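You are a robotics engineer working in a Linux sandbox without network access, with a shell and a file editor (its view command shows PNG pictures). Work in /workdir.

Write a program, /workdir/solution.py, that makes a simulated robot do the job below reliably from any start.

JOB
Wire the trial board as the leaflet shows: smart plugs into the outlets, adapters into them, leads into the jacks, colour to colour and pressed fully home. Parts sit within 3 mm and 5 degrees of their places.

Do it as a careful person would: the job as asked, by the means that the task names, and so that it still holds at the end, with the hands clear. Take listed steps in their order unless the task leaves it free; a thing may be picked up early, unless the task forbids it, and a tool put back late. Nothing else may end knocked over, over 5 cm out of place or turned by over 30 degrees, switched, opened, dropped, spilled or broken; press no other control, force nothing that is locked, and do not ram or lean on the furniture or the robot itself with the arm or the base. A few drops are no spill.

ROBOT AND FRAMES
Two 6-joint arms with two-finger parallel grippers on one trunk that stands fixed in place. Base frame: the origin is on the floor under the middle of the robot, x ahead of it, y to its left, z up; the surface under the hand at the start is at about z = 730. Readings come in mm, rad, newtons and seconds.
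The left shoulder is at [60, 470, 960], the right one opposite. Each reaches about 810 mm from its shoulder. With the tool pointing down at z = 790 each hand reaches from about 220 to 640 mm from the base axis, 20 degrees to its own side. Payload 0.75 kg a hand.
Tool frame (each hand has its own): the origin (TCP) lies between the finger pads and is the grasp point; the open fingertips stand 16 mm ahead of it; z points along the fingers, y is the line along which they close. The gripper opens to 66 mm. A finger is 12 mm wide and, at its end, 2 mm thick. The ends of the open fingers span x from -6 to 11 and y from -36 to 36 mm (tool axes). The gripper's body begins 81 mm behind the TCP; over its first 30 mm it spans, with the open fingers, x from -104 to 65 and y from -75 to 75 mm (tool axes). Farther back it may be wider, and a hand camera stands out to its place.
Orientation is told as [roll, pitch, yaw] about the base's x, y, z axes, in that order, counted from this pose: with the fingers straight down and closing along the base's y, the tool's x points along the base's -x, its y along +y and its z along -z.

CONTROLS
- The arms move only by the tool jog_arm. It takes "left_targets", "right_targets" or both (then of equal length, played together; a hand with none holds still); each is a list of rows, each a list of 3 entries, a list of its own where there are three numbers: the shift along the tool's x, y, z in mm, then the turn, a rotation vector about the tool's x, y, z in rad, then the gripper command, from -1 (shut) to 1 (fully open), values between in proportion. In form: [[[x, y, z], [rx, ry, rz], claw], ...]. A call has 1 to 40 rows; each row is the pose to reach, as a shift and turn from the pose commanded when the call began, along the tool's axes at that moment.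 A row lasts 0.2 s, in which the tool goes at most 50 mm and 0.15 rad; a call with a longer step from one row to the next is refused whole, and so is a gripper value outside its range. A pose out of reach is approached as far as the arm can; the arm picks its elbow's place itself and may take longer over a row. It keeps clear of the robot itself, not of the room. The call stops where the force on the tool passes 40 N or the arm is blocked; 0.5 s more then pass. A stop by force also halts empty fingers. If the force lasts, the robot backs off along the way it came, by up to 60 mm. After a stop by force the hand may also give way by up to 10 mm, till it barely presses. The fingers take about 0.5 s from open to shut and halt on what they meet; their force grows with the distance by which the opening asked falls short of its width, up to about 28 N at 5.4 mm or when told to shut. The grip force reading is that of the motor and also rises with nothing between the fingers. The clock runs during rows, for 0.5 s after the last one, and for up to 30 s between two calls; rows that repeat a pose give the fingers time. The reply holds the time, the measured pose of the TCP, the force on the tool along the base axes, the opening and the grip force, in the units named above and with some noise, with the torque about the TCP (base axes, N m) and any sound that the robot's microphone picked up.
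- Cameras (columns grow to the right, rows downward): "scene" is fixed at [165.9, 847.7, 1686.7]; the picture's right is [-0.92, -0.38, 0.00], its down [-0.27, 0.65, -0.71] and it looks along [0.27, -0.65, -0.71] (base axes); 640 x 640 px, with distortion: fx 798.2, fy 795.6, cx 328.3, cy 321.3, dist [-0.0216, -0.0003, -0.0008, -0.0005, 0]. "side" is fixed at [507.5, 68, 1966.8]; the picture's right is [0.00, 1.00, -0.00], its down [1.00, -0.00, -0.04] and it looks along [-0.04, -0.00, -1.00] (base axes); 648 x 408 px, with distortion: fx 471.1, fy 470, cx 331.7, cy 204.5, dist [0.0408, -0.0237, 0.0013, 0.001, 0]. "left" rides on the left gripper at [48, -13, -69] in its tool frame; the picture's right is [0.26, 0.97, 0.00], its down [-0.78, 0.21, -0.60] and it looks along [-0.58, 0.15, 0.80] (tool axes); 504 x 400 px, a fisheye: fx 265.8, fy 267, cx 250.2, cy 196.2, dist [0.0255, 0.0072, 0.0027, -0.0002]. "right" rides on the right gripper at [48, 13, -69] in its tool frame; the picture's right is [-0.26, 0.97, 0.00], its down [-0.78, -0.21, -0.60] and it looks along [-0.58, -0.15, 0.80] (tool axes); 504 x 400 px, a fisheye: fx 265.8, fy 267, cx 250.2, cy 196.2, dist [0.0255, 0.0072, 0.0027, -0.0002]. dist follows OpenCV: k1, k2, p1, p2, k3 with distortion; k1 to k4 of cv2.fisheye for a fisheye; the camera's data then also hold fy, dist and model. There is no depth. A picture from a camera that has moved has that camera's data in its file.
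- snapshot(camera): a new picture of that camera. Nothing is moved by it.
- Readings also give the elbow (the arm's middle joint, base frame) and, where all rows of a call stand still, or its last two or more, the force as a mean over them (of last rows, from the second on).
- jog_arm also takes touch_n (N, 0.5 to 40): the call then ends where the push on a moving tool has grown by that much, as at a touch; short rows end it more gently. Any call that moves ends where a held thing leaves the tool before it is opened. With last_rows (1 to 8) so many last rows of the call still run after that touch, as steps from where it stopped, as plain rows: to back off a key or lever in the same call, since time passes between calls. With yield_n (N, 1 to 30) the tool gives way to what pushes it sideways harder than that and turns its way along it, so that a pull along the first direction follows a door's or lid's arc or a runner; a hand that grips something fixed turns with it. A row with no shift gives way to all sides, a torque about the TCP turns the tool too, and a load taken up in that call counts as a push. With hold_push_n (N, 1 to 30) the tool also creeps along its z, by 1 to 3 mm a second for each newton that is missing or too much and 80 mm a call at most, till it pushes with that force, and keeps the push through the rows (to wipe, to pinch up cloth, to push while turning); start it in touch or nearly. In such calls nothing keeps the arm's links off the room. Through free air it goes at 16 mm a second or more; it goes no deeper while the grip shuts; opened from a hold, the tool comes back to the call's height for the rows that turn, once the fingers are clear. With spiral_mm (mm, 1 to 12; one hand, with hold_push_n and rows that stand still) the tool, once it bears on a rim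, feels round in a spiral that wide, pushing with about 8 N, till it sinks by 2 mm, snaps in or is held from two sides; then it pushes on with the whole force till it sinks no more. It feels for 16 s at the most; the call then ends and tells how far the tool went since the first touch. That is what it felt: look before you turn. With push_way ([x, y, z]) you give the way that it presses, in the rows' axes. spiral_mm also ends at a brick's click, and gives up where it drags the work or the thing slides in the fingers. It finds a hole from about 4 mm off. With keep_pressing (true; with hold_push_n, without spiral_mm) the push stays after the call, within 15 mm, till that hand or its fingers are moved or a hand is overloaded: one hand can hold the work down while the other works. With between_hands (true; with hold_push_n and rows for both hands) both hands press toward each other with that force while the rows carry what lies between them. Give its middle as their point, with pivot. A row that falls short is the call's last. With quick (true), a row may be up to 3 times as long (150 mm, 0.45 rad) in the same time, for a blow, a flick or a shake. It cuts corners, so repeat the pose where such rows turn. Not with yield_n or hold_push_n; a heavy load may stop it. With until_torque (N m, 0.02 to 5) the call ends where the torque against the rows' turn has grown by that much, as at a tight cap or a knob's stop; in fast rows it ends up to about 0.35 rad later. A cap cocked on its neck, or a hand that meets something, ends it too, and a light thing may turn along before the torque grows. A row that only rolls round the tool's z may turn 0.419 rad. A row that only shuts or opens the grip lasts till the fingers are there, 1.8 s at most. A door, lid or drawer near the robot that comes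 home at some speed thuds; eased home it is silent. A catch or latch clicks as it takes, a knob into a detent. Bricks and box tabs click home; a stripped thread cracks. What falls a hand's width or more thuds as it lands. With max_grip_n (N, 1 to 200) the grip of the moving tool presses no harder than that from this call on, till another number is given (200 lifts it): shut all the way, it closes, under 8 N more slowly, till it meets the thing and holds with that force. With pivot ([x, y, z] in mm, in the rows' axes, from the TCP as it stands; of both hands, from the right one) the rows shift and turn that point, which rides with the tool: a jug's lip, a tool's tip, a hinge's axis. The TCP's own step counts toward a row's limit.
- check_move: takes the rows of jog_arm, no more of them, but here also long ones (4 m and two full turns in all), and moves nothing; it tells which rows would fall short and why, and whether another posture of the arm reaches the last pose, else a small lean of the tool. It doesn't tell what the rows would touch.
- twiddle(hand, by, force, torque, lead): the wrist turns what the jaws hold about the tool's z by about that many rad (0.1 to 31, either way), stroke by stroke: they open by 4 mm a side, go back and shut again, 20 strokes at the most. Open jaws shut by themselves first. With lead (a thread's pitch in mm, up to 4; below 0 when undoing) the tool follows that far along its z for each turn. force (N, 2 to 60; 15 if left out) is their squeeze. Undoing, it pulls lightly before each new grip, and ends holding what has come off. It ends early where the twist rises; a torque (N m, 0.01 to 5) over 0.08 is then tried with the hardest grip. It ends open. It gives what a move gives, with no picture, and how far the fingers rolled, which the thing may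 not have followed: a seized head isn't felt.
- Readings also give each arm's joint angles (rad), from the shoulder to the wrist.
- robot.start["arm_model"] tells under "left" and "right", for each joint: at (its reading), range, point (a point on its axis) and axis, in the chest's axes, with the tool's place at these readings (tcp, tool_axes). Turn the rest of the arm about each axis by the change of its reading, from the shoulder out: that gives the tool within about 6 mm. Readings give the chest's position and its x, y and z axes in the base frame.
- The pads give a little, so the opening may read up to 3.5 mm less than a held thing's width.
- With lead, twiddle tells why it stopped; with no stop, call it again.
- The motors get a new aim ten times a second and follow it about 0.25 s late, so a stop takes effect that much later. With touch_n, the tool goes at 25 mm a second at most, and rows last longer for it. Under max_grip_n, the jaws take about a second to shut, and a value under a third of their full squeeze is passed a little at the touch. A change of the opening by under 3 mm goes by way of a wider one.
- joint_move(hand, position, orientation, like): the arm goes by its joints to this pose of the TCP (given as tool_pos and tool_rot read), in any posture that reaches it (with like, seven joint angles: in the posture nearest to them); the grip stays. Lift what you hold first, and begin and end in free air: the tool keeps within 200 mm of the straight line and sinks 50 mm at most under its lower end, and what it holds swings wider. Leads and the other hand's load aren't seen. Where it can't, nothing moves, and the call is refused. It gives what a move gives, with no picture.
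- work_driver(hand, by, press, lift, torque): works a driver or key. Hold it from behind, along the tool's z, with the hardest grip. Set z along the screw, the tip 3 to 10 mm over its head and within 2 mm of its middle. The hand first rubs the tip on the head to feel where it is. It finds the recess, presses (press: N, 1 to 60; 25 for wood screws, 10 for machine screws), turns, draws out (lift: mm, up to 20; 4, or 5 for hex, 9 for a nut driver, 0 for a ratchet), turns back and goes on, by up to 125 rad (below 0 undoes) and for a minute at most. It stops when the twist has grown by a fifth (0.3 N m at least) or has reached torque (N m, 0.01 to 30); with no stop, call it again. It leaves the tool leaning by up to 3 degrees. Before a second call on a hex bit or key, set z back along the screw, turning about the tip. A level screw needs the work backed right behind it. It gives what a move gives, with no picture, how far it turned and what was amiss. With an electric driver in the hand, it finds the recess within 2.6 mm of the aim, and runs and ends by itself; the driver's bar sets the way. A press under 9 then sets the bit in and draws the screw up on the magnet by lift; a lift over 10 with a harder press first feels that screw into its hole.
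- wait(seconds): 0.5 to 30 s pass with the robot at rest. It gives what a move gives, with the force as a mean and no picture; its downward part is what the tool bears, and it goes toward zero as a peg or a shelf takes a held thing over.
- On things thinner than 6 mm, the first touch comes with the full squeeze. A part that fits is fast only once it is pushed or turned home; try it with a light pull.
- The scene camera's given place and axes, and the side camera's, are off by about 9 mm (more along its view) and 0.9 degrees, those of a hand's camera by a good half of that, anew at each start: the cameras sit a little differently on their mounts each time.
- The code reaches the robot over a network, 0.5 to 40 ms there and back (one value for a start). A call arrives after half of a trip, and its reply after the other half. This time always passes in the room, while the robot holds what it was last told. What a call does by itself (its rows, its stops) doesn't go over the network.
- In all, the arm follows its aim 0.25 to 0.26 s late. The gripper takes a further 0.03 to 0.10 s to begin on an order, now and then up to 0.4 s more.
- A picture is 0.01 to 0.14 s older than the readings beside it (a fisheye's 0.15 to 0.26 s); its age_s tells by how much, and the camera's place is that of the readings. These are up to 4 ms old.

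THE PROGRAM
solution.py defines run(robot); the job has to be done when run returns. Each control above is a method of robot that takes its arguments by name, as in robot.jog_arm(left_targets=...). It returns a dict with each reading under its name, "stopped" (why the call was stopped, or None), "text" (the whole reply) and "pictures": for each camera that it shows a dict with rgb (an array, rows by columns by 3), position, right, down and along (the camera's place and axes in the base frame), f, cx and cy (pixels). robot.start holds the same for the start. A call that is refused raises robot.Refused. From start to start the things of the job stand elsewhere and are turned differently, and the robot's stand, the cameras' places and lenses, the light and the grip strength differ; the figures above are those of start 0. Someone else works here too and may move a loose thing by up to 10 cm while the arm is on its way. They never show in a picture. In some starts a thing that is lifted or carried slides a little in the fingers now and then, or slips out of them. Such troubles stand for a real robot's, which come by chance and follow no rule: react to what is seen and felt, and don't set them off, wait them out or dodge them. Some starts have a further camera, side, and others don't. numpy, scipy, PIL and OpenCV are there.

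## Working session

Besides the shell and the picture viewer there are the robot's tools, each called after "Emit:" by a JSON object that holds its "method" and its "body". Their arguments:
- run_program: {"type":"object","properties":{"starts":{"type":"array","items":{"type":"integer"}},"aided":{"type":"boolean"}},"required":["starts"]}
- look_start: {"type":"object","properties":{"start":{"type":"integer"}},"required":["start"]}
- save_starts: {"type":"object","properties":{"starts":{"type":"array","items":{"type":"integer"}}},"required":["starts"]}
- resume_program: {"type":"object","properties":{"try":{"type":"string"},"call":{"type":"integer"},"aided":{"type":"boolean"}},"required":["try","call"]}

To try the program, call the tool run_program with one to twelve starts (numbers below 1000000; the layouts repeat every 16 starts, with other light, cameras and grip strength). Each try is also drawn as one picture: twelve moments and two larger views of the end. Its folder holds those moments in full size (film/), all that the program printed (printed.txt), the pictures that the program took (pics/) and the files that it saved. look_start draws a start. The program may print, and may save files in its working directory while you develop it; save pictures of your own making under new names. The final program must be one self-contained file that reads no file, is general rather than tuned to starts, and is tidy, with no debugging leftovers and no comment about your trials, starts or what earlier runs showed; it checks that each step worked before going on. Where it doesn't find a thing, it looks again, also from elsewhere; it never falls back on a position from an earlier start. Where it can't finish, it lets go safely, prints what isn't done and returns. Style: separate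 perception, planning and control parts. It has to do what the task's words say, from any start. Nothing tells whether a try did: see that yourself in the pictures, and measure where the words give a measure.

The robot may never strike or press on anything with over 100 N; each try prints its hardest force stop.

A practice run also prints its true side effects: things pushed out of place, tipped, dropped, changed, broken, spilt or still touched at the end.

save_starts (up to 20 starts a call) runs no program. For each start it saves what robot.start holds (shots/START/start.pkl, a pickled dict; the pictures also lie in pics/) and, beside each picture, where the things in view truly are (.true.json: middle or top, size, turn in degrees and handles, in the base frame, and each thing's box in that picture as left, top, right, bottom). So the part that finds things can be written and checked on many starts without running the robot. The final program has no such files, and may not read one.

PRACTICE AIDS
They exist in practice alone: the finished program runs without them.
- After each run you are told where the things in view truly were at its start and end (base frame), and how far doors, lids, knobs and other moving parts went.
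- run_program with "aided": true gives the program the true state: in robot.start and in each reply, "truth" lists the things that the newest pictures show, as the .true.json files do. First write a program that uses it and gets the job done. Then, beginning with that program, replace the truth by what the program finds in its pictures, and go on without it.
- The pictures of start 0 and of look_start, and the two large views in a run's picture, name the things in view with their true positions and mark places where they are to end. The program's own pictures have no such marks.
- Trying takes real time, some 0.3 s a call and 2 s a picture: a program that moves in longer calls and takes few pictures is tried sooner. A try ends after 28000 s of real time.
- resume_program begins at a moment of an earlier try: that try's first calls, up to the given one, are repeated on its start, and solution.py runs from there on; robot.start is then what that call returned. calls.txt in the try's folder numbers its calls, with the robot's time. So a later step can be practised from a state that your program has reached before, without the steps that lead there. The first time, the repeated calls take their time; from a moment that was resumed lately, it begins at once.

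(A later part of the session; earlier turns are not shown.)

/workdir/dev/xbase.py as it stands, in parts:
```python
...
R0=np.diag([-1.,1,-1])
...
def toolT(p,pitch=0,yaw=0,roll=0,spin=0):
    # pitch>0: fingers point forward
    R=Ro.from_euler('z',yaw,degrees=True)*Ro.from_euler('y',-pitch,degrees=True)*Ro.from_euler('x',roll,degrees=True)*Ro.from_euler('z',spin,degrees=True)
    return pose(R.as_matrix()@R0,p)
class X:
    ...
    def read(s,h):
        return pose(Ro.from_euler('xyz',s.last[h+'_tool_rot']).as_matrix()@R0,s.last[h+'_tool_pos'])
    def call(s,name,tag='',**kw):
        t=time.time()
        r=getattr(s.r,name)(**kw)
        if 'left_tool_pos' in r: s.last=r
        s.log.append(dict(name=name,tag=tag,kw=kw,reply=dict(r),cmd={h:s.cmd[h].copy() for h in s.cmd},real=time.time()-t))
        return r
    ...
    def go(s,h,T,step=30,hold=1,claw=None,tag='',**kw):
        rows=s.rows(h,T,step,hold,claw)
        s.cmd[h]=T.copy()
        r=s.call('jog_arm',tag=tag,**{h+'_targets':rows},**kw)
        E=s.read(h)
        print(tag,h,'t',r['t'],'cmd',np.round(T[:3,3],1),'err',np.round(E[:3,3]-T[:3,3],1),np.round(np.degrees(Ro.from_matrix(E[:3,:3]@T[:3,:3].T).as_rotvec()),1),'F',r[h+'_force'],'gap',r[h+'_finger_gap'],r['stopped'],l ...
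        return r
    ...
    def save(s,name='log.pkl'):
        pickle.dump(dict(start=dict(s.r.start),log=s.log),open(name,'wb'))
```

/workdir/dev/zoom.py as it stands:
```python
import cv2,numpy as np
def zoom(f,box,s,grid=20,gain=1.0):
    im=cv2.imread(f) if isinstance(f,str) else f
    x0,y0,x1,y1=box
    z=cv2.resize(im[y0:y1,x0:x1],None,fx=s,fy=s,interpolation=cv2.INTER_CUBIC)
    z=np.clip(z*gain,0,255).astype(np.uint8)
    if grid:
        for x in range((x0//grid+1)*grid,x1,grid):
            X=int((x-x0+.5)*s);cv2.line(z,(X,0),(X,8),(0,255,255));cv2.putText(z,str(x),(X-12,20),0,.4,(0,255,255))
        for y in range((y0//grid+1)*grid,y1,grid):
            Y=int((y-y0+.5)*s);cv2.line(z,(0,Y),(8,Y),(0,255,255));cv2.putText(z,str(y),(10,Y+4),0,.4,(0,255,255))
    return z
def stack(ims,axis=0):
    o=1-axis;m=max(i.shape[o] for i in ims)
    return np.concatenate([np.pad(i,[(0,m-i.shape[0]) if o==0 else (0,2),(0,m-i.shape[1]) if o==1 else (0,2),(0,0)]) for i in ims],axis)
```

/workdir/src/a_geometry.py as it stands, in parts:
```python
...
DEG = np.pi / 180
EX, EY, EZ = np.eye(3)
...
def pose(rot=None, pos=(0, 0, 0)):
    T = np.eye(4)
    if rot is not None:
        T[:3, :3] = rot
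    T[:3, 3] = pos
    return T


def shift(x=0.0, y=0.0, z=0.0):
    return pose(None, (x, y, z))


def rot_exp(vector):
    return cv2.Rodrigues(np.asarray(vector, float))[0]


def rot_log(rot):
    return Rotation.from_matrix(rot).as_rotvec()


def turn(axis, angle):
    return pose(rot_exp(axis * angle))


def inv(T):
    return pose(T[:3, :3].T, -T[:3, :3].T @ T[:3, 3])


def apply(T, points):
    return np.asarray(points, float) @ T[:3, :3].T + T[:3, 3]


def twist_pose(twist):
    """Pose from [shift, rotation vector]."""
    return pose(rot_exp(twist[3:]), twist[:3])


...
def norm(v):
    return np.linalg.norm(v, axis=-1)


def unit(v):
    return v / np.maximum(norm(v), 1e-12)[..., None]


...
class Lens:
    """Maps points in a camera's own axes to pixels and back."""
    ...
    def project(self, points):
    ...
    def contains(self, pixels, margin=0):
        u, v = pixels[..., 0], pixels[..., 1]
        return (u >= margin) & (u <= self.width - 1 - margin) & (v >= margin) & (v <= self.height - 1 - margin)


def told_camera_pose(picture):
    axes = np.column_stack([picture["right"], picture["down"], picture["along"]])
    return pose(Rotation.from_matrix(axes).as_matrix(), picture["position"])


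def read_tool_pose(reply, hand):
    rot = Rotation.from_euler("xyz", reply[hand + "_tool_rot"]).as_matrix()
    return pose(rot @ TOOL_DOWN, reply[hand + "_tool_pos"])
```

```bash
cd /workdir && sed -i '1,3c\
import numpy as np\
import cv2\
from scipy.spatial import ConvexHull\
from scipy.spatial.transform import Rotation' src/a_geometry.py && cat > src/b_shapes.py <<'EOF'
# =============================================================================
# Shapes: every thing is a set of convex solids with a material each
# =============================================================================

COLOURS = ("blue", "red", "green")

# Colour of a face that is turned upward, as a multiple of the table's grey.
LOOKS = {
    "table": (1.0, 1.0, 1.0), "white": (1.4, 1.4, 1.35), "grey": (1.1, 1.1, 1.14),
    "slate": (0.5, 0.5, 0.54), "black": (0.2, 0.2, 0.2), "hole": (0.1, 0.1, 0.1),
    "finger": (0.3, 0.3, 0.3), "metal": (0.9, 0.9, 0.9), "wood": (1.3, 1.05, 0.75),
    "brown": (0.52, 0.39, 0.31), "red": (1.1, 0.22, 0.2), "green": (0.3, 0.72, 0.3),
    "blue": (0.28, 0.48, 1.0), "button": (1.0, 1.04, 1.1),
}
MATERIALS = list(LOOKS)
LOOK_TABLE = np.array([LOOKS[m] for m in MATERIALS])


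class Solid:
    """Convex hull of some corners; 'lines' are the edges worth matching in a picture."""

    def __init__(self, corners, material, lines=(), decal=False):
        self.corners = np.asarray(corners, float)
        self.material = MATERIALS.index(material)
        self.lines = list(lines)
        self.decal = decal
        planes = ConvexHull(self.corners).equations
        self.planes = planes[np.sort(np.unique(np.round(planes, 4) + 0.0, axis=0, return_index=True)[1])]


def loft(first, second, material, rims=(0, 1), sides=True, decal=False):
    """Solid between two outlines of equally many points."""
    lines = list(zip(first, second)) if sides else []
    for rim in rims:
        outline = (first, second)[rim]
        lines += list(zip(outline, np.roll(outline, 1, 0)))
    return Solid(np.r_[first, second], material, lines, decal)


def rectangle(xs, ys, z, radius=0.0):
    points = []
    for k, (x, y) in enumerate(((xs[1] - radius, ys[1] - radius), (xs[0] + radius, ys[1] - radius),
                                (xs[0] + radius, ys[0] + radius), (xs[1] - radius, ys[0] + radius))):
        for angle in (k + np.linspace(0, 1, 4 if radius else 1)) * np.pi / 2:
            points.append((x + radius * np.cos(angle), y + radius * np.sin(angle), z))
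    return np.array(points)


def circle(x, y, z, radius, count=10):
    """Outline of a circle that stands square to the x axis."""
    angles = np.arange(count) * 2 * np.pi / count
    return np.column_stack([np.full(count, x), y + radius * np.cos(angles), z + radius * np.sin(angles)])


def span(middle, half):
    return middle - half, middle + half


def block(xs, ys, zs, material, radius=0.0, rims=(0, 1), sides=True):
    return loft(rectangle(xs, ys, zs[0], radius), rectangle(xs, ys, zs[1], radius), material, rims, sides)


def decal(xs, ys, z, material, radius=0.0):
    return loft(rectangle(xs, ys, z - 0.1, radius), rectangle(xs, ys, z + 0.05, radius), material, (1,), False, True)


class Shape:
    """A rigid thing: casts rays and offers sample points along its edges."""

    def __init__(self, solids, spacing=2.0):
        self.solids = solids
        self.planes = np.concatenate([s.planes for s in solids]).astype(np.float32)
        counts = [len(s.planes) for s in solids]
        self.first_plane = np.r_[0, np.cumsum(counts)[:-1]]
        self.plane_owner = np.repeat(np.arange(len(solids)), counts)
        self.materials = np.array([s.material for s in solids])
        self.corners = np.concatenate([s.corners for s in solids])
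        self.low, self.high = self.corners.min(0), self.corners.max(0)
        self.middle = (self.low + self.high) / 2
        self.radius = norm(self.corners - self.middle).max()
        points, steps, owners = [np.zeros((0, 3))], [np.zeros((0, 3))], []
        for index, solid in enumerate(solids):
            for start, end in solid.lines:
                start, end = np.asarray(start, float), np.asarray(end, float)
                count = max(1, int(round(norm(end - start) / spacing)))
                points.append(start + (np.arange(count)[:, None] + 0.5) / count * (end - start))
                steps.append(np.tile((end - start) / count, (count, 1)))
                owners += [index] * count
        self.edge_points, self.edge_steps = np.concatenate(points), np.concatenate(steps)
        self.edge_owner = np.array(owners, int)

    def cast(self, origin, rays):
        """For each ray: distance (inf for a miss), the solid that it meets and the normal there."""
        depth = np.full(len(rays), np.inf)
        solid = np.zeros(len(rays), int)
        normal = np.zeros((len(rays), 3))
        to_middle = self.middle - origin
        near = np.flatnonzero(to_middle @ to_middle - np.maximum(rays @ to_middle, 0) ** 2 < self.radius ** 2)
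        if len(near):
            slope = self.planes[:, :3] @ rays[near].T.astype(np.float32)
            slope[np.abs(slope) < 1e-9] = 1e-9
            at = -(self.planes[:, :3] @ origin.astype(np.float32) + self.planes[:, 3])[:, None] / slope
            entries = np.where(slope < 0, at, -np.inf)
            enter = np.maximum.reduceat(entries, self.first_plane)
            leave = np.minimum.reduceat(np.where(slope > 0, at, np.inf), self.first_plane)
            enter[(enter > leave) | (enter <= 0)] = np.inf
            solid[near] = first = enter.argmin(0)
            depth[near] = enter.min(0)
            entries[self.plane_owner[:, None] != first] = -np.inf
            normal[near] = self.planes[entries.argmax(0), :3]
        return depth, solid, normal

    def clearance(self, points):
        """Lower bound of each point's distance from the shape; below zero inside it."""
        heights = self.planes[:, :3] @ points.T.astype(np.float32) + self.planes[:, 3:]
        return np.maximum.reduceat(heights, self.first_plane).min(0)


EOF
cat > dev/geom.py <<'EOF'
class NS(dict):
    __getattr__=dict.__getitem__
GB=NS(pitch=65,oz=38.4,sl=6.35,sw=2.0,s0=4.0,s1=5.0,bz=10.5,lx0=-46.1,lx1=-37.3,ly=23.9,jx=-3.9,jy=-174.3,jp=50,jz=40.4,jw=15.6,jh=15.6,jd=13,hr=3.2,hz=0,bx1=54.3,by0=-249.4,by1=-101.8,btz=58.6,ox=34.3,oy=30,orad=3,wx0=-49.4,wx1=56,wy0=-264.2,wy1=107.6,px=34.6,py=95.9,pz=17.9)
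def slots(G,x,y,z):
    return [decal(span(x,G.s0),span(y-G.sl,G.sw),z,'hole'),decal(span(x,G.s1),span(y+G.sl,G.sw),z,'hole')]
def mk_board(G):
    S=[block((G.wx0,G.wx1),(G.wy0,G.wy1),(0,G.bz),'wood'),block(span(0,G.px),span(0,G.py),(G.bz,G.pz),'slate',3,rims=(0,)),
       block((G.jx+G.jd,G.bx1),(G.by0,G.by1),(G.bz,G.btz),'grey',rims=(1,))]
    for c,k in zip(('blue','red','green'),(-1,0,1)):
        y=k*G.pitch
        S+=[block(span(0,G.ox),span(y,G.oy),(G.pz,G.oz),'white',G.orad,rims=(1,)),decal((G.lx0,G.lx1),span(y,G.ly),G.bz,c)]+slots(G,0,y,G.oz)
    for c,k in zip(('red','green','blue'),(-1,0,1)):
        y=G.jy+k*G.jp
        S+=[block((G.jx,G.jx+G.jd),span(y,G.jw),span(G.jz,G.jh),c),loft(circle(G.jx+.1,y,G.jz+G.hz,G.hr),circle(G.jx-.05,y,G.jz+G.hz,G.hr),'hole',(1,),False,True)]
    return Shape(S,2.5)
# parts: origin at the root of the blades, x away from the robot
GS=NS(x0=-36,x1=26,w=18,h=36,z0=2.5,z1=31,r=5,sx=0,sl=6.35,sw=2,s0=4,s1=5,bx0=-31,bx1=-23,bw=9)
def blades():
    return [block(span(0,3.2),span(y,.75),(-16,0),'metal',rims=(),sides=False) for y in (-6.35,6.35)]
def mk_smart(G,c):
    xs=(G.x0,G.x1);ys=span(0,G.w)
    return Shape([block(xs,ys,(0,G.z0),'white',G.r,rims=(0,)),block(xs,ys,(G.z0,G.z1),c,G.r),block(xs,ys,(G.z1,G.h),'white',G.r,rims=(1,)),decal((G.bx0,G.bx1),span(0,G.bw),G.h,'button',2)]+slots(G,G.sx,0,G.h)+blades(),1.5)
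GA=NS(x0=-35,x1=18,w=15.3,h=32,z0=2.5,z1=27,r=4,lx0=-30,lx1=6,lw=12,cz=20,cl=12,cr0=3.5,cr1=2.3)
def mk_adapter(G,c):
    xs=(G.x0,G.x1);ys=span(0,G.w)
    return Shape([block(xs,ys,(0,G.z0),'black',G.r,rims=(0,)),block(xs,ys,(G.z0,G.z1),c,G.r),block(xs,ys,(G.z1,G.h),'black',G.r,rims=(1,)),decal((G.lx0,G.lx1),span(0,G.lw),G.h,c),
      loft(circle(G.x0,0,G.cz,G.cr0),circle(G.x0-G.cl,0,G.cz,G.cr1),'black',(0,))]+blades(),1.5)
# barrel: origin at the shoulder, tip along +x
GP=NS(l=28,w=6.4,cl=10,cr0=4,cr1=2.5,tl=10,tr=2.75)
def mk_barrel(G,c):
    return Shape([block((-G.l,0),span(0,G.w),span(0,G.w),c),loft(circle(-G.l,0,0,G.cr0),circle(-G.l-G.cl,0,0,G.cr1),c,(1,)),loft(circle(0,0,0,G.tr),circle(G.tl,0,0,G.tr),'metal',(),False)],1.2)
GF=NS(tnx=4.5,tfx=-4.5,tz=16,ty=0,tt=1,jx=15.7,jz=-37,jiy=4.7,joy=21.7,fx=-29.5,fz=-51.4,fy=6.2,hx=16,hz=-48,hr=9.5,hy0=5.5,hy1=24)
def mk_finger(G,sg):
    m=np.array([1,sg,1.])
    tn,tf,no,fo=[np.array(p)*m for p in ((G.tnx,G.ty,G.tz),(G.tfx,G.ty,G.tz),(G.tnx,G.ty+G.tt,G.tz),(G.tfx,G.ty+G.tt,G.tz))]
    ji,jo,fb,fbo=[np.array(p)*m for p in ((G.jx,G.jiy,G.jz),(G.jx,G.joy,G.jz),(G.fx,G.fy,G.fz),(G.fx,24,G.fz))]
    base=[np.array((x,y,-57))*m for x in (-28,15.6) for y in (6.6,24.3)]
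    a=np.arange(12)*np.pi/6
    ring=lambda y:np.column_stack([G.hx+G.hr*np.cos(a),np.full(12,y*sg),G.hz+G.hr*np.sin(a)])
    return Shape([Solid([tn,tf,no,fo,ji,jo,fb,fbo]+base,'finger',[(tn,tf),(tf,tf+.8*(fb-tf)),(no,no+.9*(jo-no))]),loft(ring(G.hy0),ring(G.hy1),'finger',(),False),block((-24,15.6),sorted((6.6*sg,24.5*sg)),(-81,-57),'finger',rims=(),sides=False)],1.0)
EOF
cat > src/d_vision.py <<'EOF'
# =============================================================================
# Perception: matching shapes to pictures
# =============================================================================

TABLE_Z = 730.0
UNKNOWN = MATERIALS.index("table")
LOOK_SPREAD = np.array([0.42, 0.09, 0.09])


def look_features(rgb):
    """Log brightness and two chromas of colours that are given relative to the table's grey."""
    total = rgb.sum(-1) + 0.15
    return np.stack([np.log(total / 3.15), (rgb[..., 0] - rgb[..., 1]) / total,
                     (rgb[..., 2] - (rgb[..., 0] + rgb[..., 1]) / 2) / total], -1)


class Photo:
    """A picture with its colours scaled so that the table reads (1, 1, 1)."""

    def __init__(self, picture):
        self.lens = Lens(picture)
        rgb = np.asarray(picture["rgb"], np.float32)
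        some = cv2.blur(rgb, (5, 5))[::4, ::4].reshape(-1, 3)
        level = some.mean(1)
        plain = (some.max(1) - some.min(1) < 0.22 * level) & (level > 0.5 * np.percentile(level, 85))
        grey = np.median(some[plain], 0) if plain.sum() > 50 else np.full(3, np.median(level))
        self.grey = np.maximum(grey, 10)
        self.ceiling = 255 / self.grey
        self.rgb = cv2.GaussianBlur(rgb / self.grey, (0, 0), 0.6)

    def sample(self, pixels):
        pixels = np.asarray(pixels, np.float32)
        flat = pixels.reshape(len(pixels), -1, 2)
        colours = cv2.remap(self.rgb, flat[..., 0], flat[..., 1], cv2.INTER_CUBIC, borderMode=cv2.BORDER_REPLICATE)
        return np.maximum(colours, 0).reshape(pixels.shape[:-1] + (3,))

    def expected(self, material, upward):
        shade = 0.68 + 0.32 * np.clip(upward, -0.5, 1)
        return look_features(np.minimum(LOOK_TABLE[material] * shade[..., None], self.ceiling))


def cast_scene(bodies, origin, rays):
    """First hit of each ray among (shape, pose) bodies: distance, body, solid, material, normal's z."""
    count = len(rays)
    depth, body, solid = np.full(count, np.inf), np.full(count, -1), np.zeros(count, int)
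    material, upward = np.full(count, UNKNOWN), np.ones(count)
    for index, (shape, T) in enumerate(bodies):
        d, s, n = shape.cast(apply(inv(T), origin), rays @ T[:3, :3])
        hit = d < depth
        depth[hit], body[hit], solid[hit] = d[hit], index, s[hit]
        material[hit], upward[hit] = shape.materials[s[hit]], n[hit] @ T[2, :3]
    return depth, body, solid, material, upward


class Outline:
    """The edge points of one body that a picture should show, with the looks on either side of them."""

    def __init__(self, photo, camera, bodies, index):
        shape, T = bodies[index]
        self.photo = photo
        lens = photo.lens
        view = inv(camera) @ T
        points = apply(view, shape.edge_points)
        steps = shape.edge_steps @ view[:3, :3].T
        pixels = lens.project(points)
        length = norm(lens.project(points + steps) - pixels)
        stride = np.clip(np.floor(2.0 / np.maximum(length, 1e-3)), 1, 4)
        keep = np.flatnonzero(lens.contains(pixels, 5) & (points[:, 2] > 0.3 * norm(points))
                              & (length > 0.1) & (np.arange(len(points)) % stride == 0))
        ray = unit(points[keep])
        across = unit(np.cross(steps[keep], ray)) / lens.focal[0]
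        offsets = np.array([-2.2, -0.4, 0.4, 2.2])
        rays = unit(ray + offsets[:, None, None] * across).reshape(-1, 3) @ camera[:3, :3].T
        depth, body, solid, material, upward = (a.reshape(4, -1) for a in cast_scene(bodies, camera[:3, 3], rays))
        looks = photo.expected(material, upward)
        own = (body[1:3] == index) & (solid[1:3] == shape.edge_owner[keep])
        in_sight = own.any(0) & (depth[1:3].max(0) > 0.995 * norm(points[keep]) - 0.5)
        contrast = norm((looks[2] - looks[1]) / LOOK_SPREAD)
        crowding = np.maximum(norm((looks[0] - looks[1]) / LOOK_SPREAD), norm((looks[3] - looks[2]) / LOOK_SPREAD))
        finger = material == MATERIALS.index("finger")
        masked = finger.any(0) & (shape.materials[0] != MATERIALS.index("finger"))
        good = in_sight & (contrast > 0.55) & (crowding < 0.6 * contrast) & ~masked
        keep = keep[good]
        self.points, self.steps = shape.edge_points[keep], shape.edge_steps[keep]
        self.sample_index = keep
        self.looks = looks[1:3, good]
        self.known = material[1:3, good] != UNKNOWN
        self.materials = material[1:3, good]
        self.upward = upward[1:3, good]
        crease = (material[1] == material[2])[good]
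        self.weight = np.minimum(length[keep] * stride[keep] / 3, 1) * np.where(crease, 0.25, 1)
        self.weight *= np.clip(contrast[good] / 2, 0.3, 1)

    def __len__(self):
        return len(self.points)

    def search(self, view, reach):
        """Scores each place across each edge, up to 'reach' pixels off, as being that edge."""
        lens = self.photo.lens
        pixels = lens.project(apply(view, self.points))
        along = unit(lens.project(apply(view, self.points + 0.01 * self.steps)) - pixels)
        self.origin, self.normal = pixels, np.column_stack([along[:, 1], -along[:, 0]])
        offsets = np.arange(-reach - 2, reach + 2.01, 0.5)
        places = pixels[:, None] + offsets[:, None] * self.normal[:, None]
        colours = (self.photo.sample(places - 0.7 * along[:, None]) + self.photo.sample(places + 0.7 * along[:, None])) / 2
        slope = norm(colours[:, 5:-3] - colours[:, 3:-5])
        sides = look_features(colours[:, :-8]), look_features(colours[:, 8:])
        score = np.ones_like(slope)
        for seen, wanted, known in zip(sides, self.looks, self.known):
            misfit = (((seen - wanted[:, None]) / LOOK_SPREAD) ** 2).sum(-1)
            score *= np.maximum(1 / (1 + misfit / 6) ** 2, np.where(known, 0.0, 0.4)[:, None])
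        change = (sides[1] - sides[0]) / LOOK_SPREAD
        wanted = ((self.looks[1] - self.looks[0]) / LOOK_SPREAD)[:, None]
        agreement = (change * unit(wanted)).sum(-1)
        score *= np.clip(agreement / np.clip(0.4 * norm(wanted), 0.3, 2.0), 0, 1)
        before, here, after = slope[:, :-2], slope[:, 1:-1], slope[:, 2:]
        peak = (here >= before) & (here > after) & lens.contains(places[:, 5:-5], 2)
        self.offsets = offsets[5:-5] + np.clip(0.25 * (after - before) / np.maximum(2 * here - before - after, 1e-6), -0.25, 0.25)
        self.scores = score[:, 1:-1] * peak * np.clip(here / np.maximum(slope.max(1, keepdims=True), 1e-6) * 3, 0, 1)

    def linearise(self, view):
        """How far each edge has moved across itself since the search, and its change with the body's twist."""
        lens = self.photo.lens
        points = apply(view, self.points)
        pixels = lens.project(points)
        moved = ((pixels - self.origin) * self.normal).sum(1)
        pull = np.column_stack([((lens.project(points + 0.01 * axis) - pixels) * self.normal).sum(1) / 0.01
                                for axis in view[:3, :3].T])
        return moved, np.column_stack([pull, np.cross(self.points, pull)])

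    def match(self, moved, width):
        """Soft choice of the edge found near each expected one: the gap to it and the trust in it."""
        gaps = self.offsets - moved[:, None]
        trust = self.scores / (1 + (gaps / width) ** 2) ** 2
        best = trust.argmax(1)[:, None]
        return np.take_along_axis(gaps, best, 1)[:, 0], np.take_along_axis(trust, best, 1)[:, 0]


EOF
cat > dev/lib.py <<'EOF'
import sys,pickle,glob,json,time,os
np=__import__('numpy');np.set_printoptions(precision=2,suppress=True,linewidth=170)
for f in sorted(glob.glob('/workdir/src/*.py')): exec(compile(open(f).read(),f,'exec'))
exec(open('/workdir/dev/zoom.py').read())
def overlay(pic,items,s=2,box=None):
    """items: (outline, view)"""
    im=cv2.cvtColor(np.ascontiguousarray(pic['rgb']),cv2.COLOR_RGB2BGR)
    box=box or (0,0,im.shape[1],im.shape[0])
    z=zoom(im,box,s,grid=0)
    for o,view in items:
        if not len(o): continue
        o.search(view,4);g,t=o.match(np.zeros(len(o)),1.5)
        for p,tt in zip(o.origin,t):
            q=(p-box[:2]+.5)*s-.5
            cv2.circle(z,(int(round(q[0]*8)),int(round(q[1]*8))),8,(0,255,255) if tt>.25 else (255,0,255),-1,cv2.LINE_AA,3)
    return z
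EOF
cat > dev/t1.py <<'EOF'
exec(open('dev/lib.py').read());exec(open('dev/geom.py').read())
L=pickle.load(open('runs/003_start0/log.pkl','rb'))
pics={e['tag']:list(e['reply']['pictures'].values())[0] for e in L['log'][::-1] if e['name']=='snapshot'}
board=mk_board(GB);B=shift(494,38,730)
F=[mk_finger(GF,s) for s in (1,-1)]
s=L['start'];X=inv(read_tool_pose(s,'right'))@told_camera_pose(s['pictures']['right']);X=X@turn(EZ,-.7*DEG);X[:3,3]=[45.9,12.6,-72.8]
out=[]
for t in ('b3','b2','b5','b1'):
    ph=Photo(pics[t]);C=told_camera_pose(pics[t])@twist_pose(np.array([7,-8,-17,0,-1.2*DEG,1.7*DEG]))
    t0=time.time()
    for reach,width in ((14,8),(8,3),(4,1.5)):
        T=C@inv(X);bodies=[(board,B),(F[0],T@shift(y=33)),(F[1],T@shift(y=-33))]
        o=Outline(ph,C,bodies,0);V=inv(C)@B;o.search(V,reach)
        for w in (width,width,width/1.5,width/2):
            m,J=o.linearise(V);g,tr=o.match(m,w);W=tr*o.weight
            V=V@twist_pose(np.linalg.solve(J.T@(W[:,None]*J)+1e-3*np.eye(6),J.T@(W*g)))
        C=B@inv(V)
    print(t,len(o),time.time()-t0,ph.grey,np.sqrt((W*g*g).sum()/W.sum()),W.sum()/o.weight.sum())
    T=C@inv(X);bodies=[(board,B),(F[0],T@shift(y=33)),(F[1],T@shift(y=-33))]
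    out.append(overlay(pics[t],[(Outline(ph,C,bodies,i),inv(C)@bodies[i][1]) for i in range(3)],2,(0,0,504,330)))
cv2.imwrite('v/a.png',stack([stack(out[:2],1),stack(out[2:],1)]))
EOF
python3 dev/t1.py
```

```text
b3 1067 0.4016072750091553 [171.   169.   148.92] 0.25884647023661045 0.3332553113064828
b2 544 0.24288558959960938 [155.48 153.92 136.86] 0.3574236699717387 0.2223054905225847
b5 791 0.2206404209136963 [156.56 155.12 137.84] 0.261779479643921 0.16484800600085117
b1 818 0.20483803749084473 [167.28 165.84 148.12] 0.19989960847396296 0.34951713346797997
```

View /workdir/v/a.png

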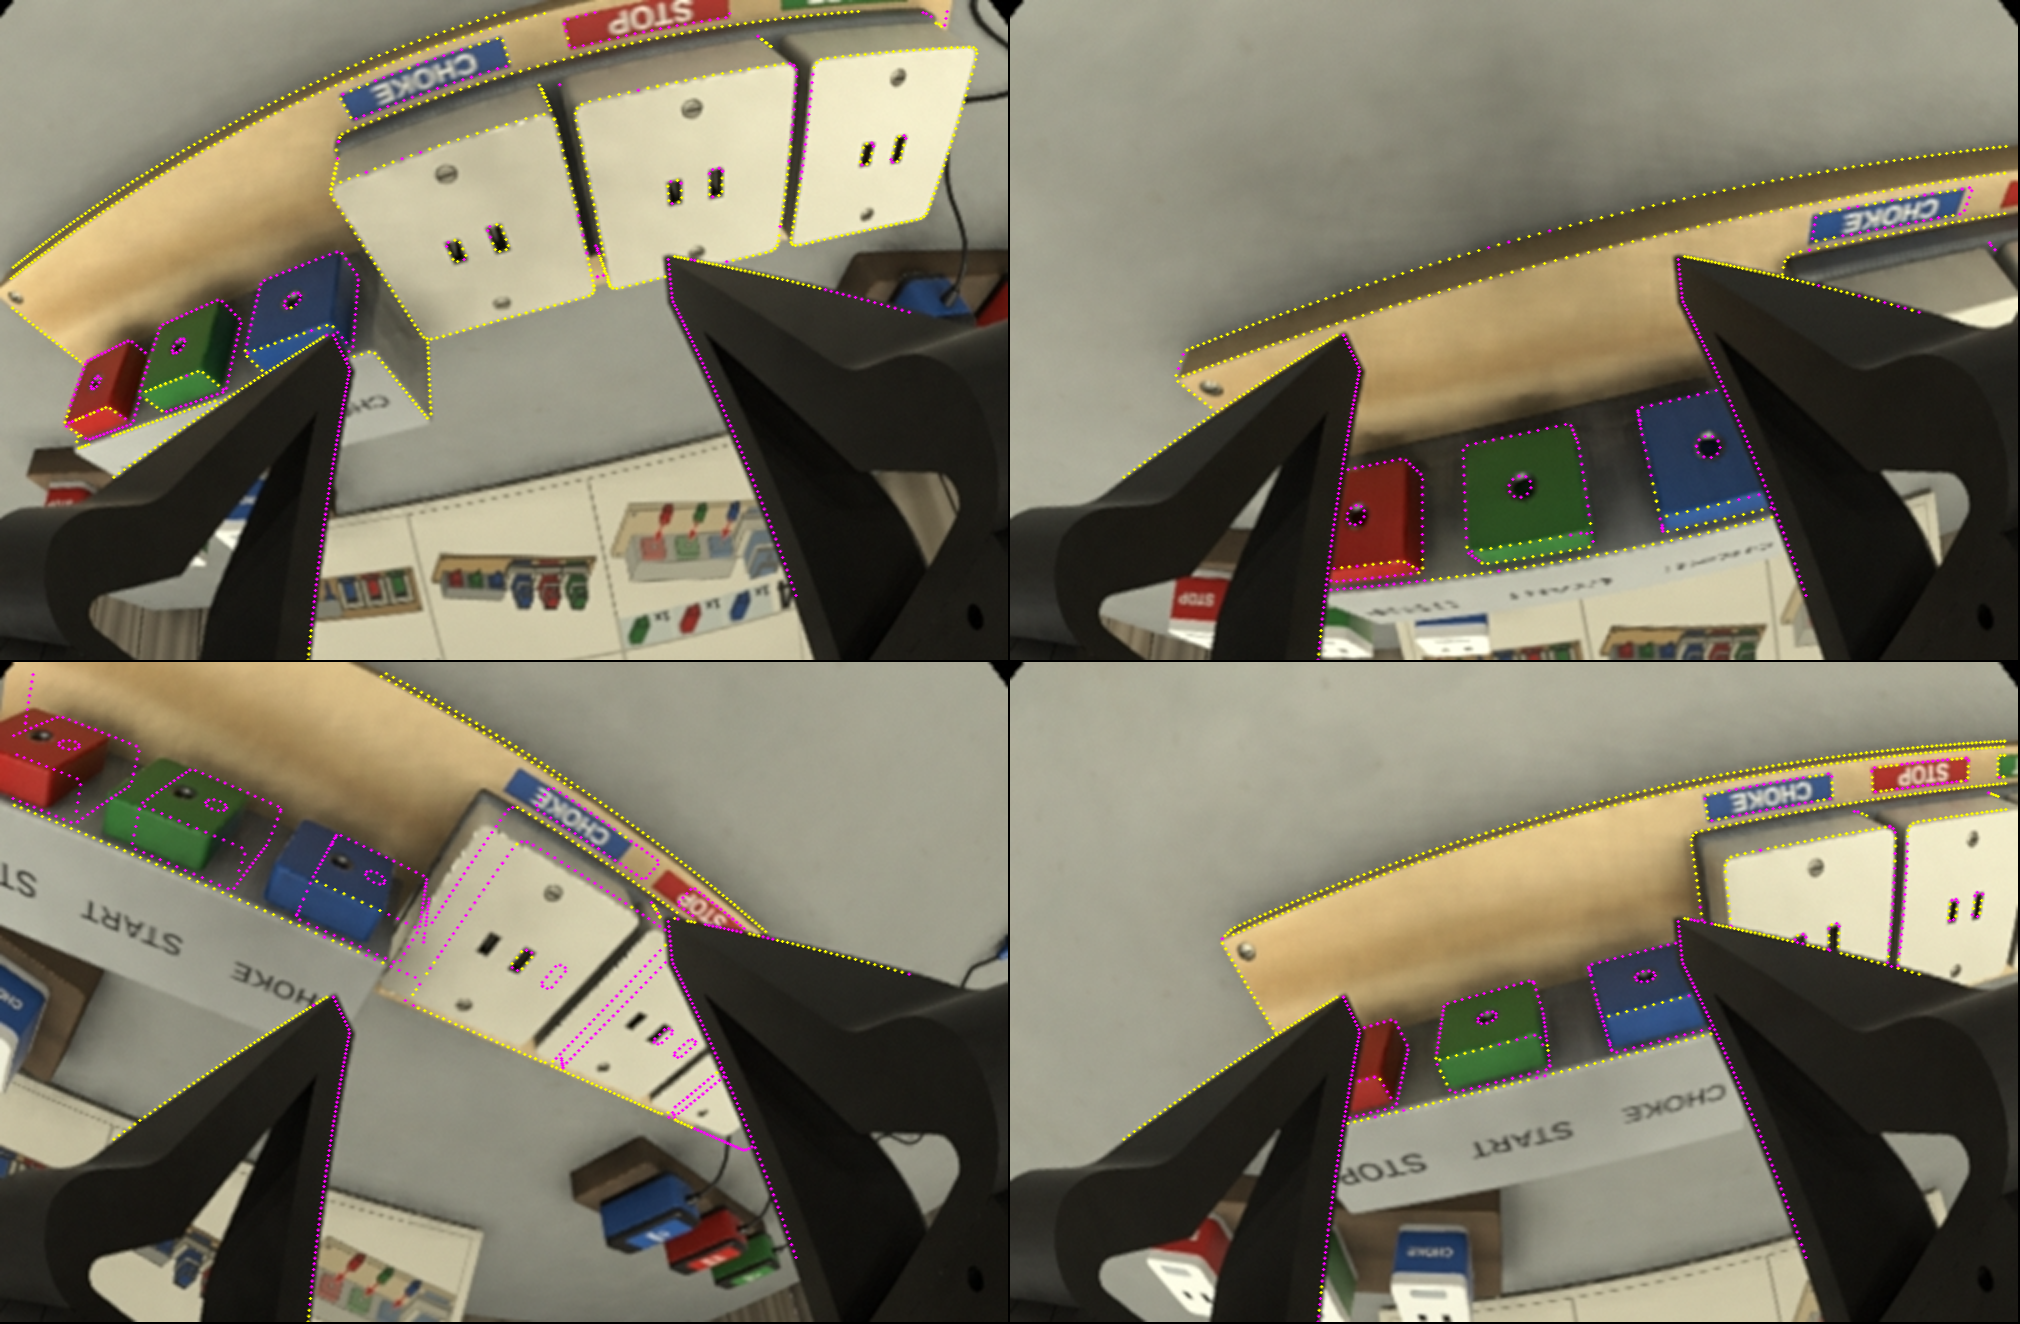

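```bash
cd /workdir && cat > src/f_kinematics.py <<'EOF'
# =============================================================================
# Planning: arm kinematics
# =============================================================================

class Linkage:
    """Forward and inverse kinematics of one arm, from the robot's own description."""

    def __init__(self, start, hand):
        model = start["arm_model"][hand]
        self.joints = [i for i, (low, high) in enumerate(model["range"]) if high > low]
        chest = np.asarray(start["chest position"], float)
        self.home = np.asarray(model["at"], float)[self.joints]
        self.limits = np.asarray(model["range"], float)[self.joints]
        self.points = np.asarray(model["point"], float)[self.joints] + chest
        self.axes = unit(np.asarray(model["axis"], float)[self.joints])
        tool_axes = Rotation.from_matrix(np.array(model["tool_axes"], float).T).as_matrix()
        self.tool = pose(tool_axes, np.asarray(model["tcp"], float) + chest)
        self.shoulder = self.points[1]
        self.upper_arm = norm(self.points[2] - self.points[1])
        self.forearm = norm(self.points[4] - self.points[2])
        self.wrist_to_tool = norm(self.tool[:3, 3] - self.points[4])

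    def chain(self, angles):
        """Tool pose, and each joint's point and axis."""
        T = np.eye(4)
        points, axes = np.empty((6, 3)), np.empty((6, 3))
        for i, change in enumerate(angles - self.home):
            points[i], axes[i] = apply(T, self.points[i]), T[:3, :3] @ self.axes[i]
            rot = rot_exp(self.axes[i] * change)
            T = T @ pose(rot, self.points[i] - rot @ self.points[i])
        return T @ self.tool, points, axes

    def forward(self, angles):
        return self.chain(angles)[0]

    def jacobian(self, angles):
        """Tool pose, and its shift and turn along the base axes for each joint."""
        T, points, axes = self.chain(angles)
        return T, np.vstack([np.cross(axes, T[:3, 3] - points).T, axes.T])

    def solve(self, goal, angles):
        """Joint angles for a pose, on the branch of the given ones, or None."""
        if self.spare_reach(goal) <= 0:
            return None
        angles = np.array(angles, float)
        for _ in range(60):
            T, J = self.jacobian(angles)
            error = np.r_[goal[:3, 3] - T[:3, 3], rot_log(goal[:3, :3] @ T[:3, :3].T)]
            if norm(error[:3]) < 0.005 and norm(error[3:]) < 1e-5:
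                return angles
            step = np.linalg.lstsq(J, error, rcond=None)[0]
            angles += step * min(1.0, 0.25 / np.abs(step).max())
        return None

    def spare_reach(self, goal):
        wrist = goal[:3, 3] - self.wrist_to_tool * goal[:3, 2]
        return self.upper_arm + self.forearm - norm(wrist - self.shoulder)


EOF
cat > dev/t2.py <<'EOF'
exec(open('dev/lib.py').read())
L=pickle.load(open('runs/003_start0/log.pkl','rb'))
K={h:Linkage(L['start'],h) for h in('left','right')}
print(K['left'].upper_arm,K['left'].forearm,K['left'].wrist_to_tool)
prev={h:K[h].home for h in K}
for e in L['log']:
    if e['name']!='jog_arm':continue
    h='left' if 'left_targets' in e['kw'] else 'right';r=e['reply'];k=K[h]
    q=np.array(r[h+'_joint angles'])[k.joints];T=read_tool_pose(r,h)
    d=k.forward(q)[:3,3]-T[:3,3]
    q2=k.solve(T,q);qc=k.solve(e['cmd'][h],q)
    J=k.jacobian(q)[1];tau=J[:3].T@r[h+'_force']/1000+J[3:].T@r[h+'_moment']
    if qc is None: print(e['tag'],'unreach');continue
    print(f"{e['tag']:5}",h[0],'fk',np.round(d,1),'sp',round(k.spare_reach(T)),'mv',np.sign(q-prev[h]).astype(int),'e',np.round((qc-q2)*1000),'tau',tau)
    prev[h]=q
EOF
python3 dev/t2.py
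```

```text
305.82146752639846 299.9806660436635 199.7131192485862
b0    r fk [-0.5  0.3  0.7] sp 110 mv [-1  1  1  1 -1 -1] e [ 0.  9.  9. -2. -5.  3.] tau [-0.01 -2.28 -1.89 -0.1  -0.18 -0.01]
b1    r fk [-0.1  0.4  0.4] sp 69 mv [-1  1 -1  1 -1 -1] e [-3. 12. -4. -5. -1.  1.] tau [ 0.69  1.73  5.06  0.12  3.32 -0.  ]
b2    r fk [-0. -0. -0.] sp 135 mv [ 1 -1  1 -1 -1  1] e [  3. -30.  13. -14. -13.  11.] tau [ 0.5   0.91 -3.58 -0.14 -2.38  0.05]
b3    r fk [-0.2  0.   0. ] sp 38 mv [ 1  1 -1  1  1 -1] e [  1.   1.  16.  -1. -13.  -2.] tau [-1.28  1.4   3.84 -0.03  2.97 -0.  ]
b4    r fk [-0.6  0.3 -0.4] sp 72 mv [ 1 -1  1 -1 -1  1] e [  1. -39.  15.   1. -12.   2.] tau [ 1.71  1.04 -3.85 -0.15 -2.99  0.04]
b5    r fk [-0.1 -0.1 -0.2] sp 47 mv [-1 -1 -1  1  1 -1] e [-1. -4. -4. -3.  1.  0.] tau [ 0.07  2.71  4.4  -0.12  2.65 -0.01]
b6    r fk [-0.   0.5  0.9] sp 17 mv [-1  1 -1 -1  1 -1] e [ -1.  10.  -4. -11.   2.  -2.] tau [-0.74  3.19  5.79  0.17  4.75  0.04]
b7    r fk [ 0.3 -0.2  0.1] sp 215 mv [-1 -1  1  1 -1  1] e [ -1. -24.   5. -22.  -3.  26.] tau [ 0.1   0.8  -3.42 -0.04 -1.81 -0.11]
      r fk [-0.2  0.2 -0.2] sp 164 mv [-1 -1 -1 -1  1  1] e [ -2.  -2.  -7. -15.   6.  10.] tau [-0.39  1.71  3.36  0.42  1.41  0.08]
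s0    r fk [-0.1 -0.1  0.7] sp 92 mv [-1  1 -1  1  1 -1] e [ -2.   8.  -4. -12.   1.   2.] tau [-0.47  0.91  4.15  0.17  2.57 -0.03]
s1    r fk [-0.2  0.1 -0.5] sp 129 mv [ 1  1  1 -1 -1  1] e [  2.   9.  10. -21.   1.  15.] tau [-0.41 -2.29 -1.78 -0.34  0.07  0.06]
s2    r fk [ 0.1 -0.   0.4] sp 115 mv [-1 -1 -1  1  1 -1] e [ -4. -17. -12. -14.   6.   4.] tau [-0.14  3.03  3.06 -0.14  1.03 -0.  ]
      r fk [ 0.   0.1 -0.1] sp 218 mv [ 1 -1  1  1  1  1] e [  3. -15.   2. -10.   9.  14.] tau [-0.17  0.27 -3.51 -0.05 -2.79 -0.07]
      r fk [-0.3 -0.2  0.2] sp 218 mv [ 0 -1  1  0  1  0] e [  3. -15.   2. -10.   7.  13.] tau [-0.39 -0.   -3.82 -0.04 -2.73 -0.02]
      r fk [-0.6 -0.3 -0.3] sp 218 mv [0 0 1 0 0 0] e [  3. -14.   0. -10.   7.  13.] tau [-0.4   0.32 -2.71 -0.07 -2.27 -0.08]
      r fk [-0.3  0.2 -0.1] sp 218 mv [ 1 -1  0  0  0  0] e [  3. -13.  -1. -11.   7.  14.] tau [-0.57  0.13 -3.21 -0.06 -2.52  0.  ]
      r fk [ 0.   0.  -0.2] sp 218 mv [0 0 0 0 1 0] e [  1. -11.  -2. -10.   6.  11.] tau [-0.34  0.58 -1.49 -0.09 -1.64 -0.01]
      r fk [-0.  -0.1 -0.3] sp 218 mv [0 0 0 0 1 1] e [  1. -12.  -2. -10.   4.   7.] tau [-0.07  0.31 -2.13  0.01 -1.9  -0.06]
      l fk [0.2 0.1 0.1] sp 200 mv [ 1 -1  1 -1 -1  1] e [ -2.   1. -14.  17.   2.  -8.] tau [-0.15  0.9   4.14  0.04  2.08  0.  ]
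l0    l fk [0.2 0.5 0.3] sp 256 mv [ 1  1  1 -1 -1 -1] e [  6.   0.   9.  29.  -6. -22.] tau [-0.26 -2.11 -2.67  0.01 -0.67  0.07]
l1    l fk [-0.3  0.3 -0.4] sp 259 mv [ 1  1  1  1 -1 -1] e [  3.   0.   3.  25.  -6. -20.] tau [ 0.24 -1.7  -1.17  0.03  0.02 -0.01]
l2    l fk [-0.1  0.3 -0.5] sp 122 mv [-1  1 -1 -1  1  1] e [  3.  -1. -13.  22.   4.  -8.] tau [-0.65  1.26  5.08  0.15  2.89  0.06]
l3    l fk [0.4 0.  0.8] sp 145 mv [ 1  1  1 -1 -1  1] e [  4.  -3.   8.  24. -12. -14.] tau [-0.33 -2.25 -2.01 -0.11 -0.32  0.05]
l4    l fk [-0.3 -0.1 -0.5] sp 47 mv [-1  1 -1  1  1 -1] e [-1. -4. -6. 22. -4. -6.] tau [ 0.79  2.97  6.55 -0.06  4.46 -0.02]
l5    l fk [-0.1  0.6 -0.5] sp 68 mv [ 1 -1  1 -1  1  1] e [  2. -38. -14.  17.   0.  -5.] tau [-0.56  3.97  3.99  0.19  1.53 -0.01]
l6    l fk [-0.2 -0.2 -0.1] sp 76 mv [ 1 -1  1  1 -1 -1] e [  3. -38.   2.  27.  -2. -16.] tau [-0.03 -1.14 -4.38 -0.15 -2.77 -0.03]
```

```bash
cd /workdir && cat > dev/e2.py <<'EOF'
def run(robot):
    x=X(robot)
    try:
        h='left';k=Linkage(robot.start,h)
        def jm(T,tag):
            r=x.call('joint_move',tag=tag,hand=h,position=list(map(float,T[:3,3])),orientation=list(map(float,Ro.from_matrix(T[:3,:3]@R0).as_euler('xyz'))));x.cmd[h]=T.copy();print(r['text'][:300]);return r
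        x.go(h,toolT([380,300,950],0,0))
        T=toolT([480,100,860],25,0)
        jm(T,'jm')
        q=k.solve(T,np.array(x.last[h+'_joint angles'])[k.joints])
        st=np.array([2,6,5,4,4,4])*1e-3
        for n in list(range(1,8))+list(range(6,-8,-1))+list(range(-6,4)):
            x.go(h,k.forward(q+n*st),hold=0,tag='ramp')
        for i in range(4): x.call('wait',tag='wait',seconds=2)
        # dither
        for amp,rep in ((6,1),(6,2),(8,1)):
            x.go(h,k.forward(q+8*st),hold=1,tag='pre')
            rows=[]
            n=16 if rep==1 else 12
            for i in range(n):
                rows+=x.rows(h,k.forward(q+(-1)**(i+1)*amp*st*(1-i/n)),step=1e3)[-1:]*rep
            rows+=x.rows(h,T,step=1e3)[-1:]
            x.cmd[h]=T.copy()
            try: x.call('jog_arm',tag='dither',left_targets=rows)
            except robot.Refused as e: print(e)
            x.call('wait',tag='wait',seconds=3)
        # press on table
        x.go(h,toolT([340,60,860],30,0),claw=-1)
        x.go(h,toolT([340,60,770],30,0),hold=2)
        for z in range(760,670,-6):
            r=x.go(h,toolT([340,60,z],30,0),hold=1,tag='press')
            if r['stopped']: print(r['text']);break
        x.call('wait',tag='wait',seconds=1)
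        r=x.call('jog_arm',tag='zero',left_targets=[[[0,0,0],[0,0,0],-1]]*2)
        r=x.call('jog_arm',tag='up',left_targets=[[[0,0,-30*i],[0,0,0],-1] for i in (1,2,3,4,4)])
        jm(toolT([340,60,800],30,0),'jm')
        r=x.call('jog_arm',tag='touch',touch_n=4,**{'left_targets':x.rows(h,toolT([340,60,700],30,0),step=4)});print(r['text'])
        r=x.call('jog_arm',tag='zero',left_targets=[[[0,0,0],[0,0,0],-1]]*2)
        r=x.call('jog_arm',tag='hold',hold_push_n=15,push_way=[float(v) for v in toolT([0,0,0],30)[:3,:3].T@[0,0,-1]],left_targets=[[[0,0,0],[0,0,0],-1]]*15);print(r['text'])
        r=x.call('jog_arm',tag='zero',left_targets=[[[0,0,0],[0,0,0],-1]]*2)
        r=x.call('jog_arm',tag='up',left_targets=[[[0,0,-30*i],[0,0,0],-1] for i in (1,2,3,4,4)])
    finally:
        x.save()
EOF
cat src/a_geometry.py src/f_kinematics.py dev/xbase.py dev/e2.py | sed 's/^        print(tag,h/        0 and print(tag,h/' > solution.py
```

```text
(no output)
```

Emit:
{"method": "run_program", "body": {"starts": [0]}}

```text
start 0: the program ran to its end; ended at 77 s after 72 calls; force stops 0; side effects: none; picture: runs/004_start0/film.png
truly, at the start (base frame, mm): green smart plug middle [631.0, -290.0, 762.0], turned -107.0 degrees; red smart plug middle [611.0, -357.0, 762.0], turned -107.0 degrees; blue smart plug middle [651.0, -223.0, 762.0], turned -107.0 degrees; green adapter middle [656.0, 321.0, 760.0], turned -102.0 degrees; red adapter middle [637.0, 238.0, 760.0], turned -102.0 degrees; blue adapter middle [619.0, 155.0, 760.0], turned -102.0 degrees; green barrel plug middle [379.0, 382.0, 736.0], turned -102.0 degrees; red barrel plug middle [361.0, 299.0, 736.0], turned -102.0 degrees; blue barrel plug middle [343.0, 216.0, 736.0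], turned -102.0 degrees; blue adapter lead middle [474.0, 187.0, 735.0]
truly, at the end (base frame, mm): green smart plug middle [631.0, -290.0, 762.0], turned -107.0 degrees; red smart plug middle [611.0, -357.0, 762.0], turned -107.0 degrees; blue smart plug middle [651.0, -223.0, 762.0], turned -107.0 degrees; green adapter middle [656.0, 321.0, 760.0], turned -102.0 degrees; red adapter middle [637.0, 238.0, 760.0], turned -102.0 degrees; blue adapter middle [619.0, 155.0, 760.0], turned -102.0 degrees; green barrel plug middle [379.0, 382.0, 736.0], turned -102.0 degrees; red barrel plug middle [361.0, 299.0, 736.0], turned -102.0 degrees; blue barrel plug middle [343.0, 216.0, 736.0], turned -102.0 degrees; blue adapter lead middle [474.0, 187.0, 735.0]; red adapter lead middle [492.0, 270.0, 735.0]; green adapter lead middle [510.0, 353.0, 735.0]; adapter holder middle [650.0, 236.0, 740.0], turned -102.0 degrees
t: 5.1
left_tool_pos: [475.6, 106.0, 851.6]
left_tool_rot: [0.019, -0.417, -0.007]
left_force: [-11.5, 11.4, 1.3]
left_moment: [0.15, 0.15, 0.12]
left_finger_gap: 65.7
left_grip_force: 0.2
left_joint angles: [0.831, 0.641, 0.0, 1.381, -0.412, 0.887, 1.054]
left_elbow: [210.8, 302.6, 1165.1]
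right_to
row 1 steps farther than a row can; nothing moved
row 1 steps farther than a row can; nothing moved
row 1 steps farther than a row can; nothing moved
t: 68.8
left_tool_pos: [336.0, 65.6, 779.0]
left_tool_rot: [0.047, -0.502, -0.021]
left_force: [5.2, -13.9, -6.7]
left_moment: [0.22, 0.08, 0.17]
left_finger_gap: 0.1
left_grip_force: 19.7
left_joint angles: [1.159, 0.661, 0.0, 1.667, -0.714, 0.77, 1.662]
left_elbow: [152.9, 260.4, 1160.1]
right_too
t: 70.4
left_tool_pos: [337.7, 62.3, 779.0]
left_tool_rot: [0.021, -0.515, -0.01]
left_force: [-0.6, 1.0, -0.6]
left_moment: [-0.23, -0.02, -0.16]
left_finger_gap: 0.1
left_grip_force: 18.9
left_joint angles: [1.159, 0.661, 0.0, 1.672, -0.737, 0.747, 1.689]
left_elbow: [152.9, 260.4, 1160.1]
right_tool_pos: [343.0, -87.2, 1017.8]
right_tool_rot: [-0.014, 0.009, 0.002]
right_force: [0.5, 0.0, -0.3]
right_moment: [0.0, 0.02, -0.03]
right_finger_gap: 66.1
right_grip_force: 0.1
right_joint angles: [0.935, 0.431, 0.0, 1.107, -0.002, 1.62, 0.932]
right_elbow: [168.8, -326.9, 1207.5]
left joints allow a turn about the tool's z of: [4.712, -1.222]
chest position: [0.0, 0.0, 959.9]
chest axes: [[1.0, 0.0, 0.0], [0.0, 1.0, 0.0], [0.0, 0.0, 1.0]]
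stopped in row 6 (left hand): the force on the tool changed by as much as was asked; the commanded pose now lies on the row's line, as far along as the tool got
t: 74.8
left_tool_pos: [338.0, 63.1, 748.8]
left_tool_rot: [0.017, -0.524, -0.009]
left_force: [-10.2, 11.4, 16.8]
left_mean force: [-6.32, 7.73, 13.28]
left_moment: [0.05, 0.14, -0.15]
left_finger_gap: 0.1
left_grip_force: 19.0
left_joint angles: [1.161, 0.731, 0.0, 1.674, -0.806, 0.696, 1.778]
left_elbow: [159.5, 242.6, 1146.6]
right_tool_pos: [343.0, -87.2, 1017.8]
right_tool_rot: [-0.014, 0.009, 0.002]
right_force: [-0.3, -1.7, 0.6]
right_mean force: [-0.15, -0.16, 0.01]
right_moment: [0.01, 0.0, 0.01]
right_finger_gap: 66.1
right_grip_force: 0.0
right_joint angles: [0.935, 0.431, 0.0, 1.107, -0.002, 1.62, 0.932]
right_elbow: [168.8, -326.9, 1207.5]
left joints allow a turn about the tool's z of: [4.712, -1.222]
chest position: [-0.3, 0.2, 959.9]
chest axes: [[1.0, 0.0, 0.0004], [0.0, 1.0, -0.0002], [-0.0004, 0.0002, 1.0]]
```

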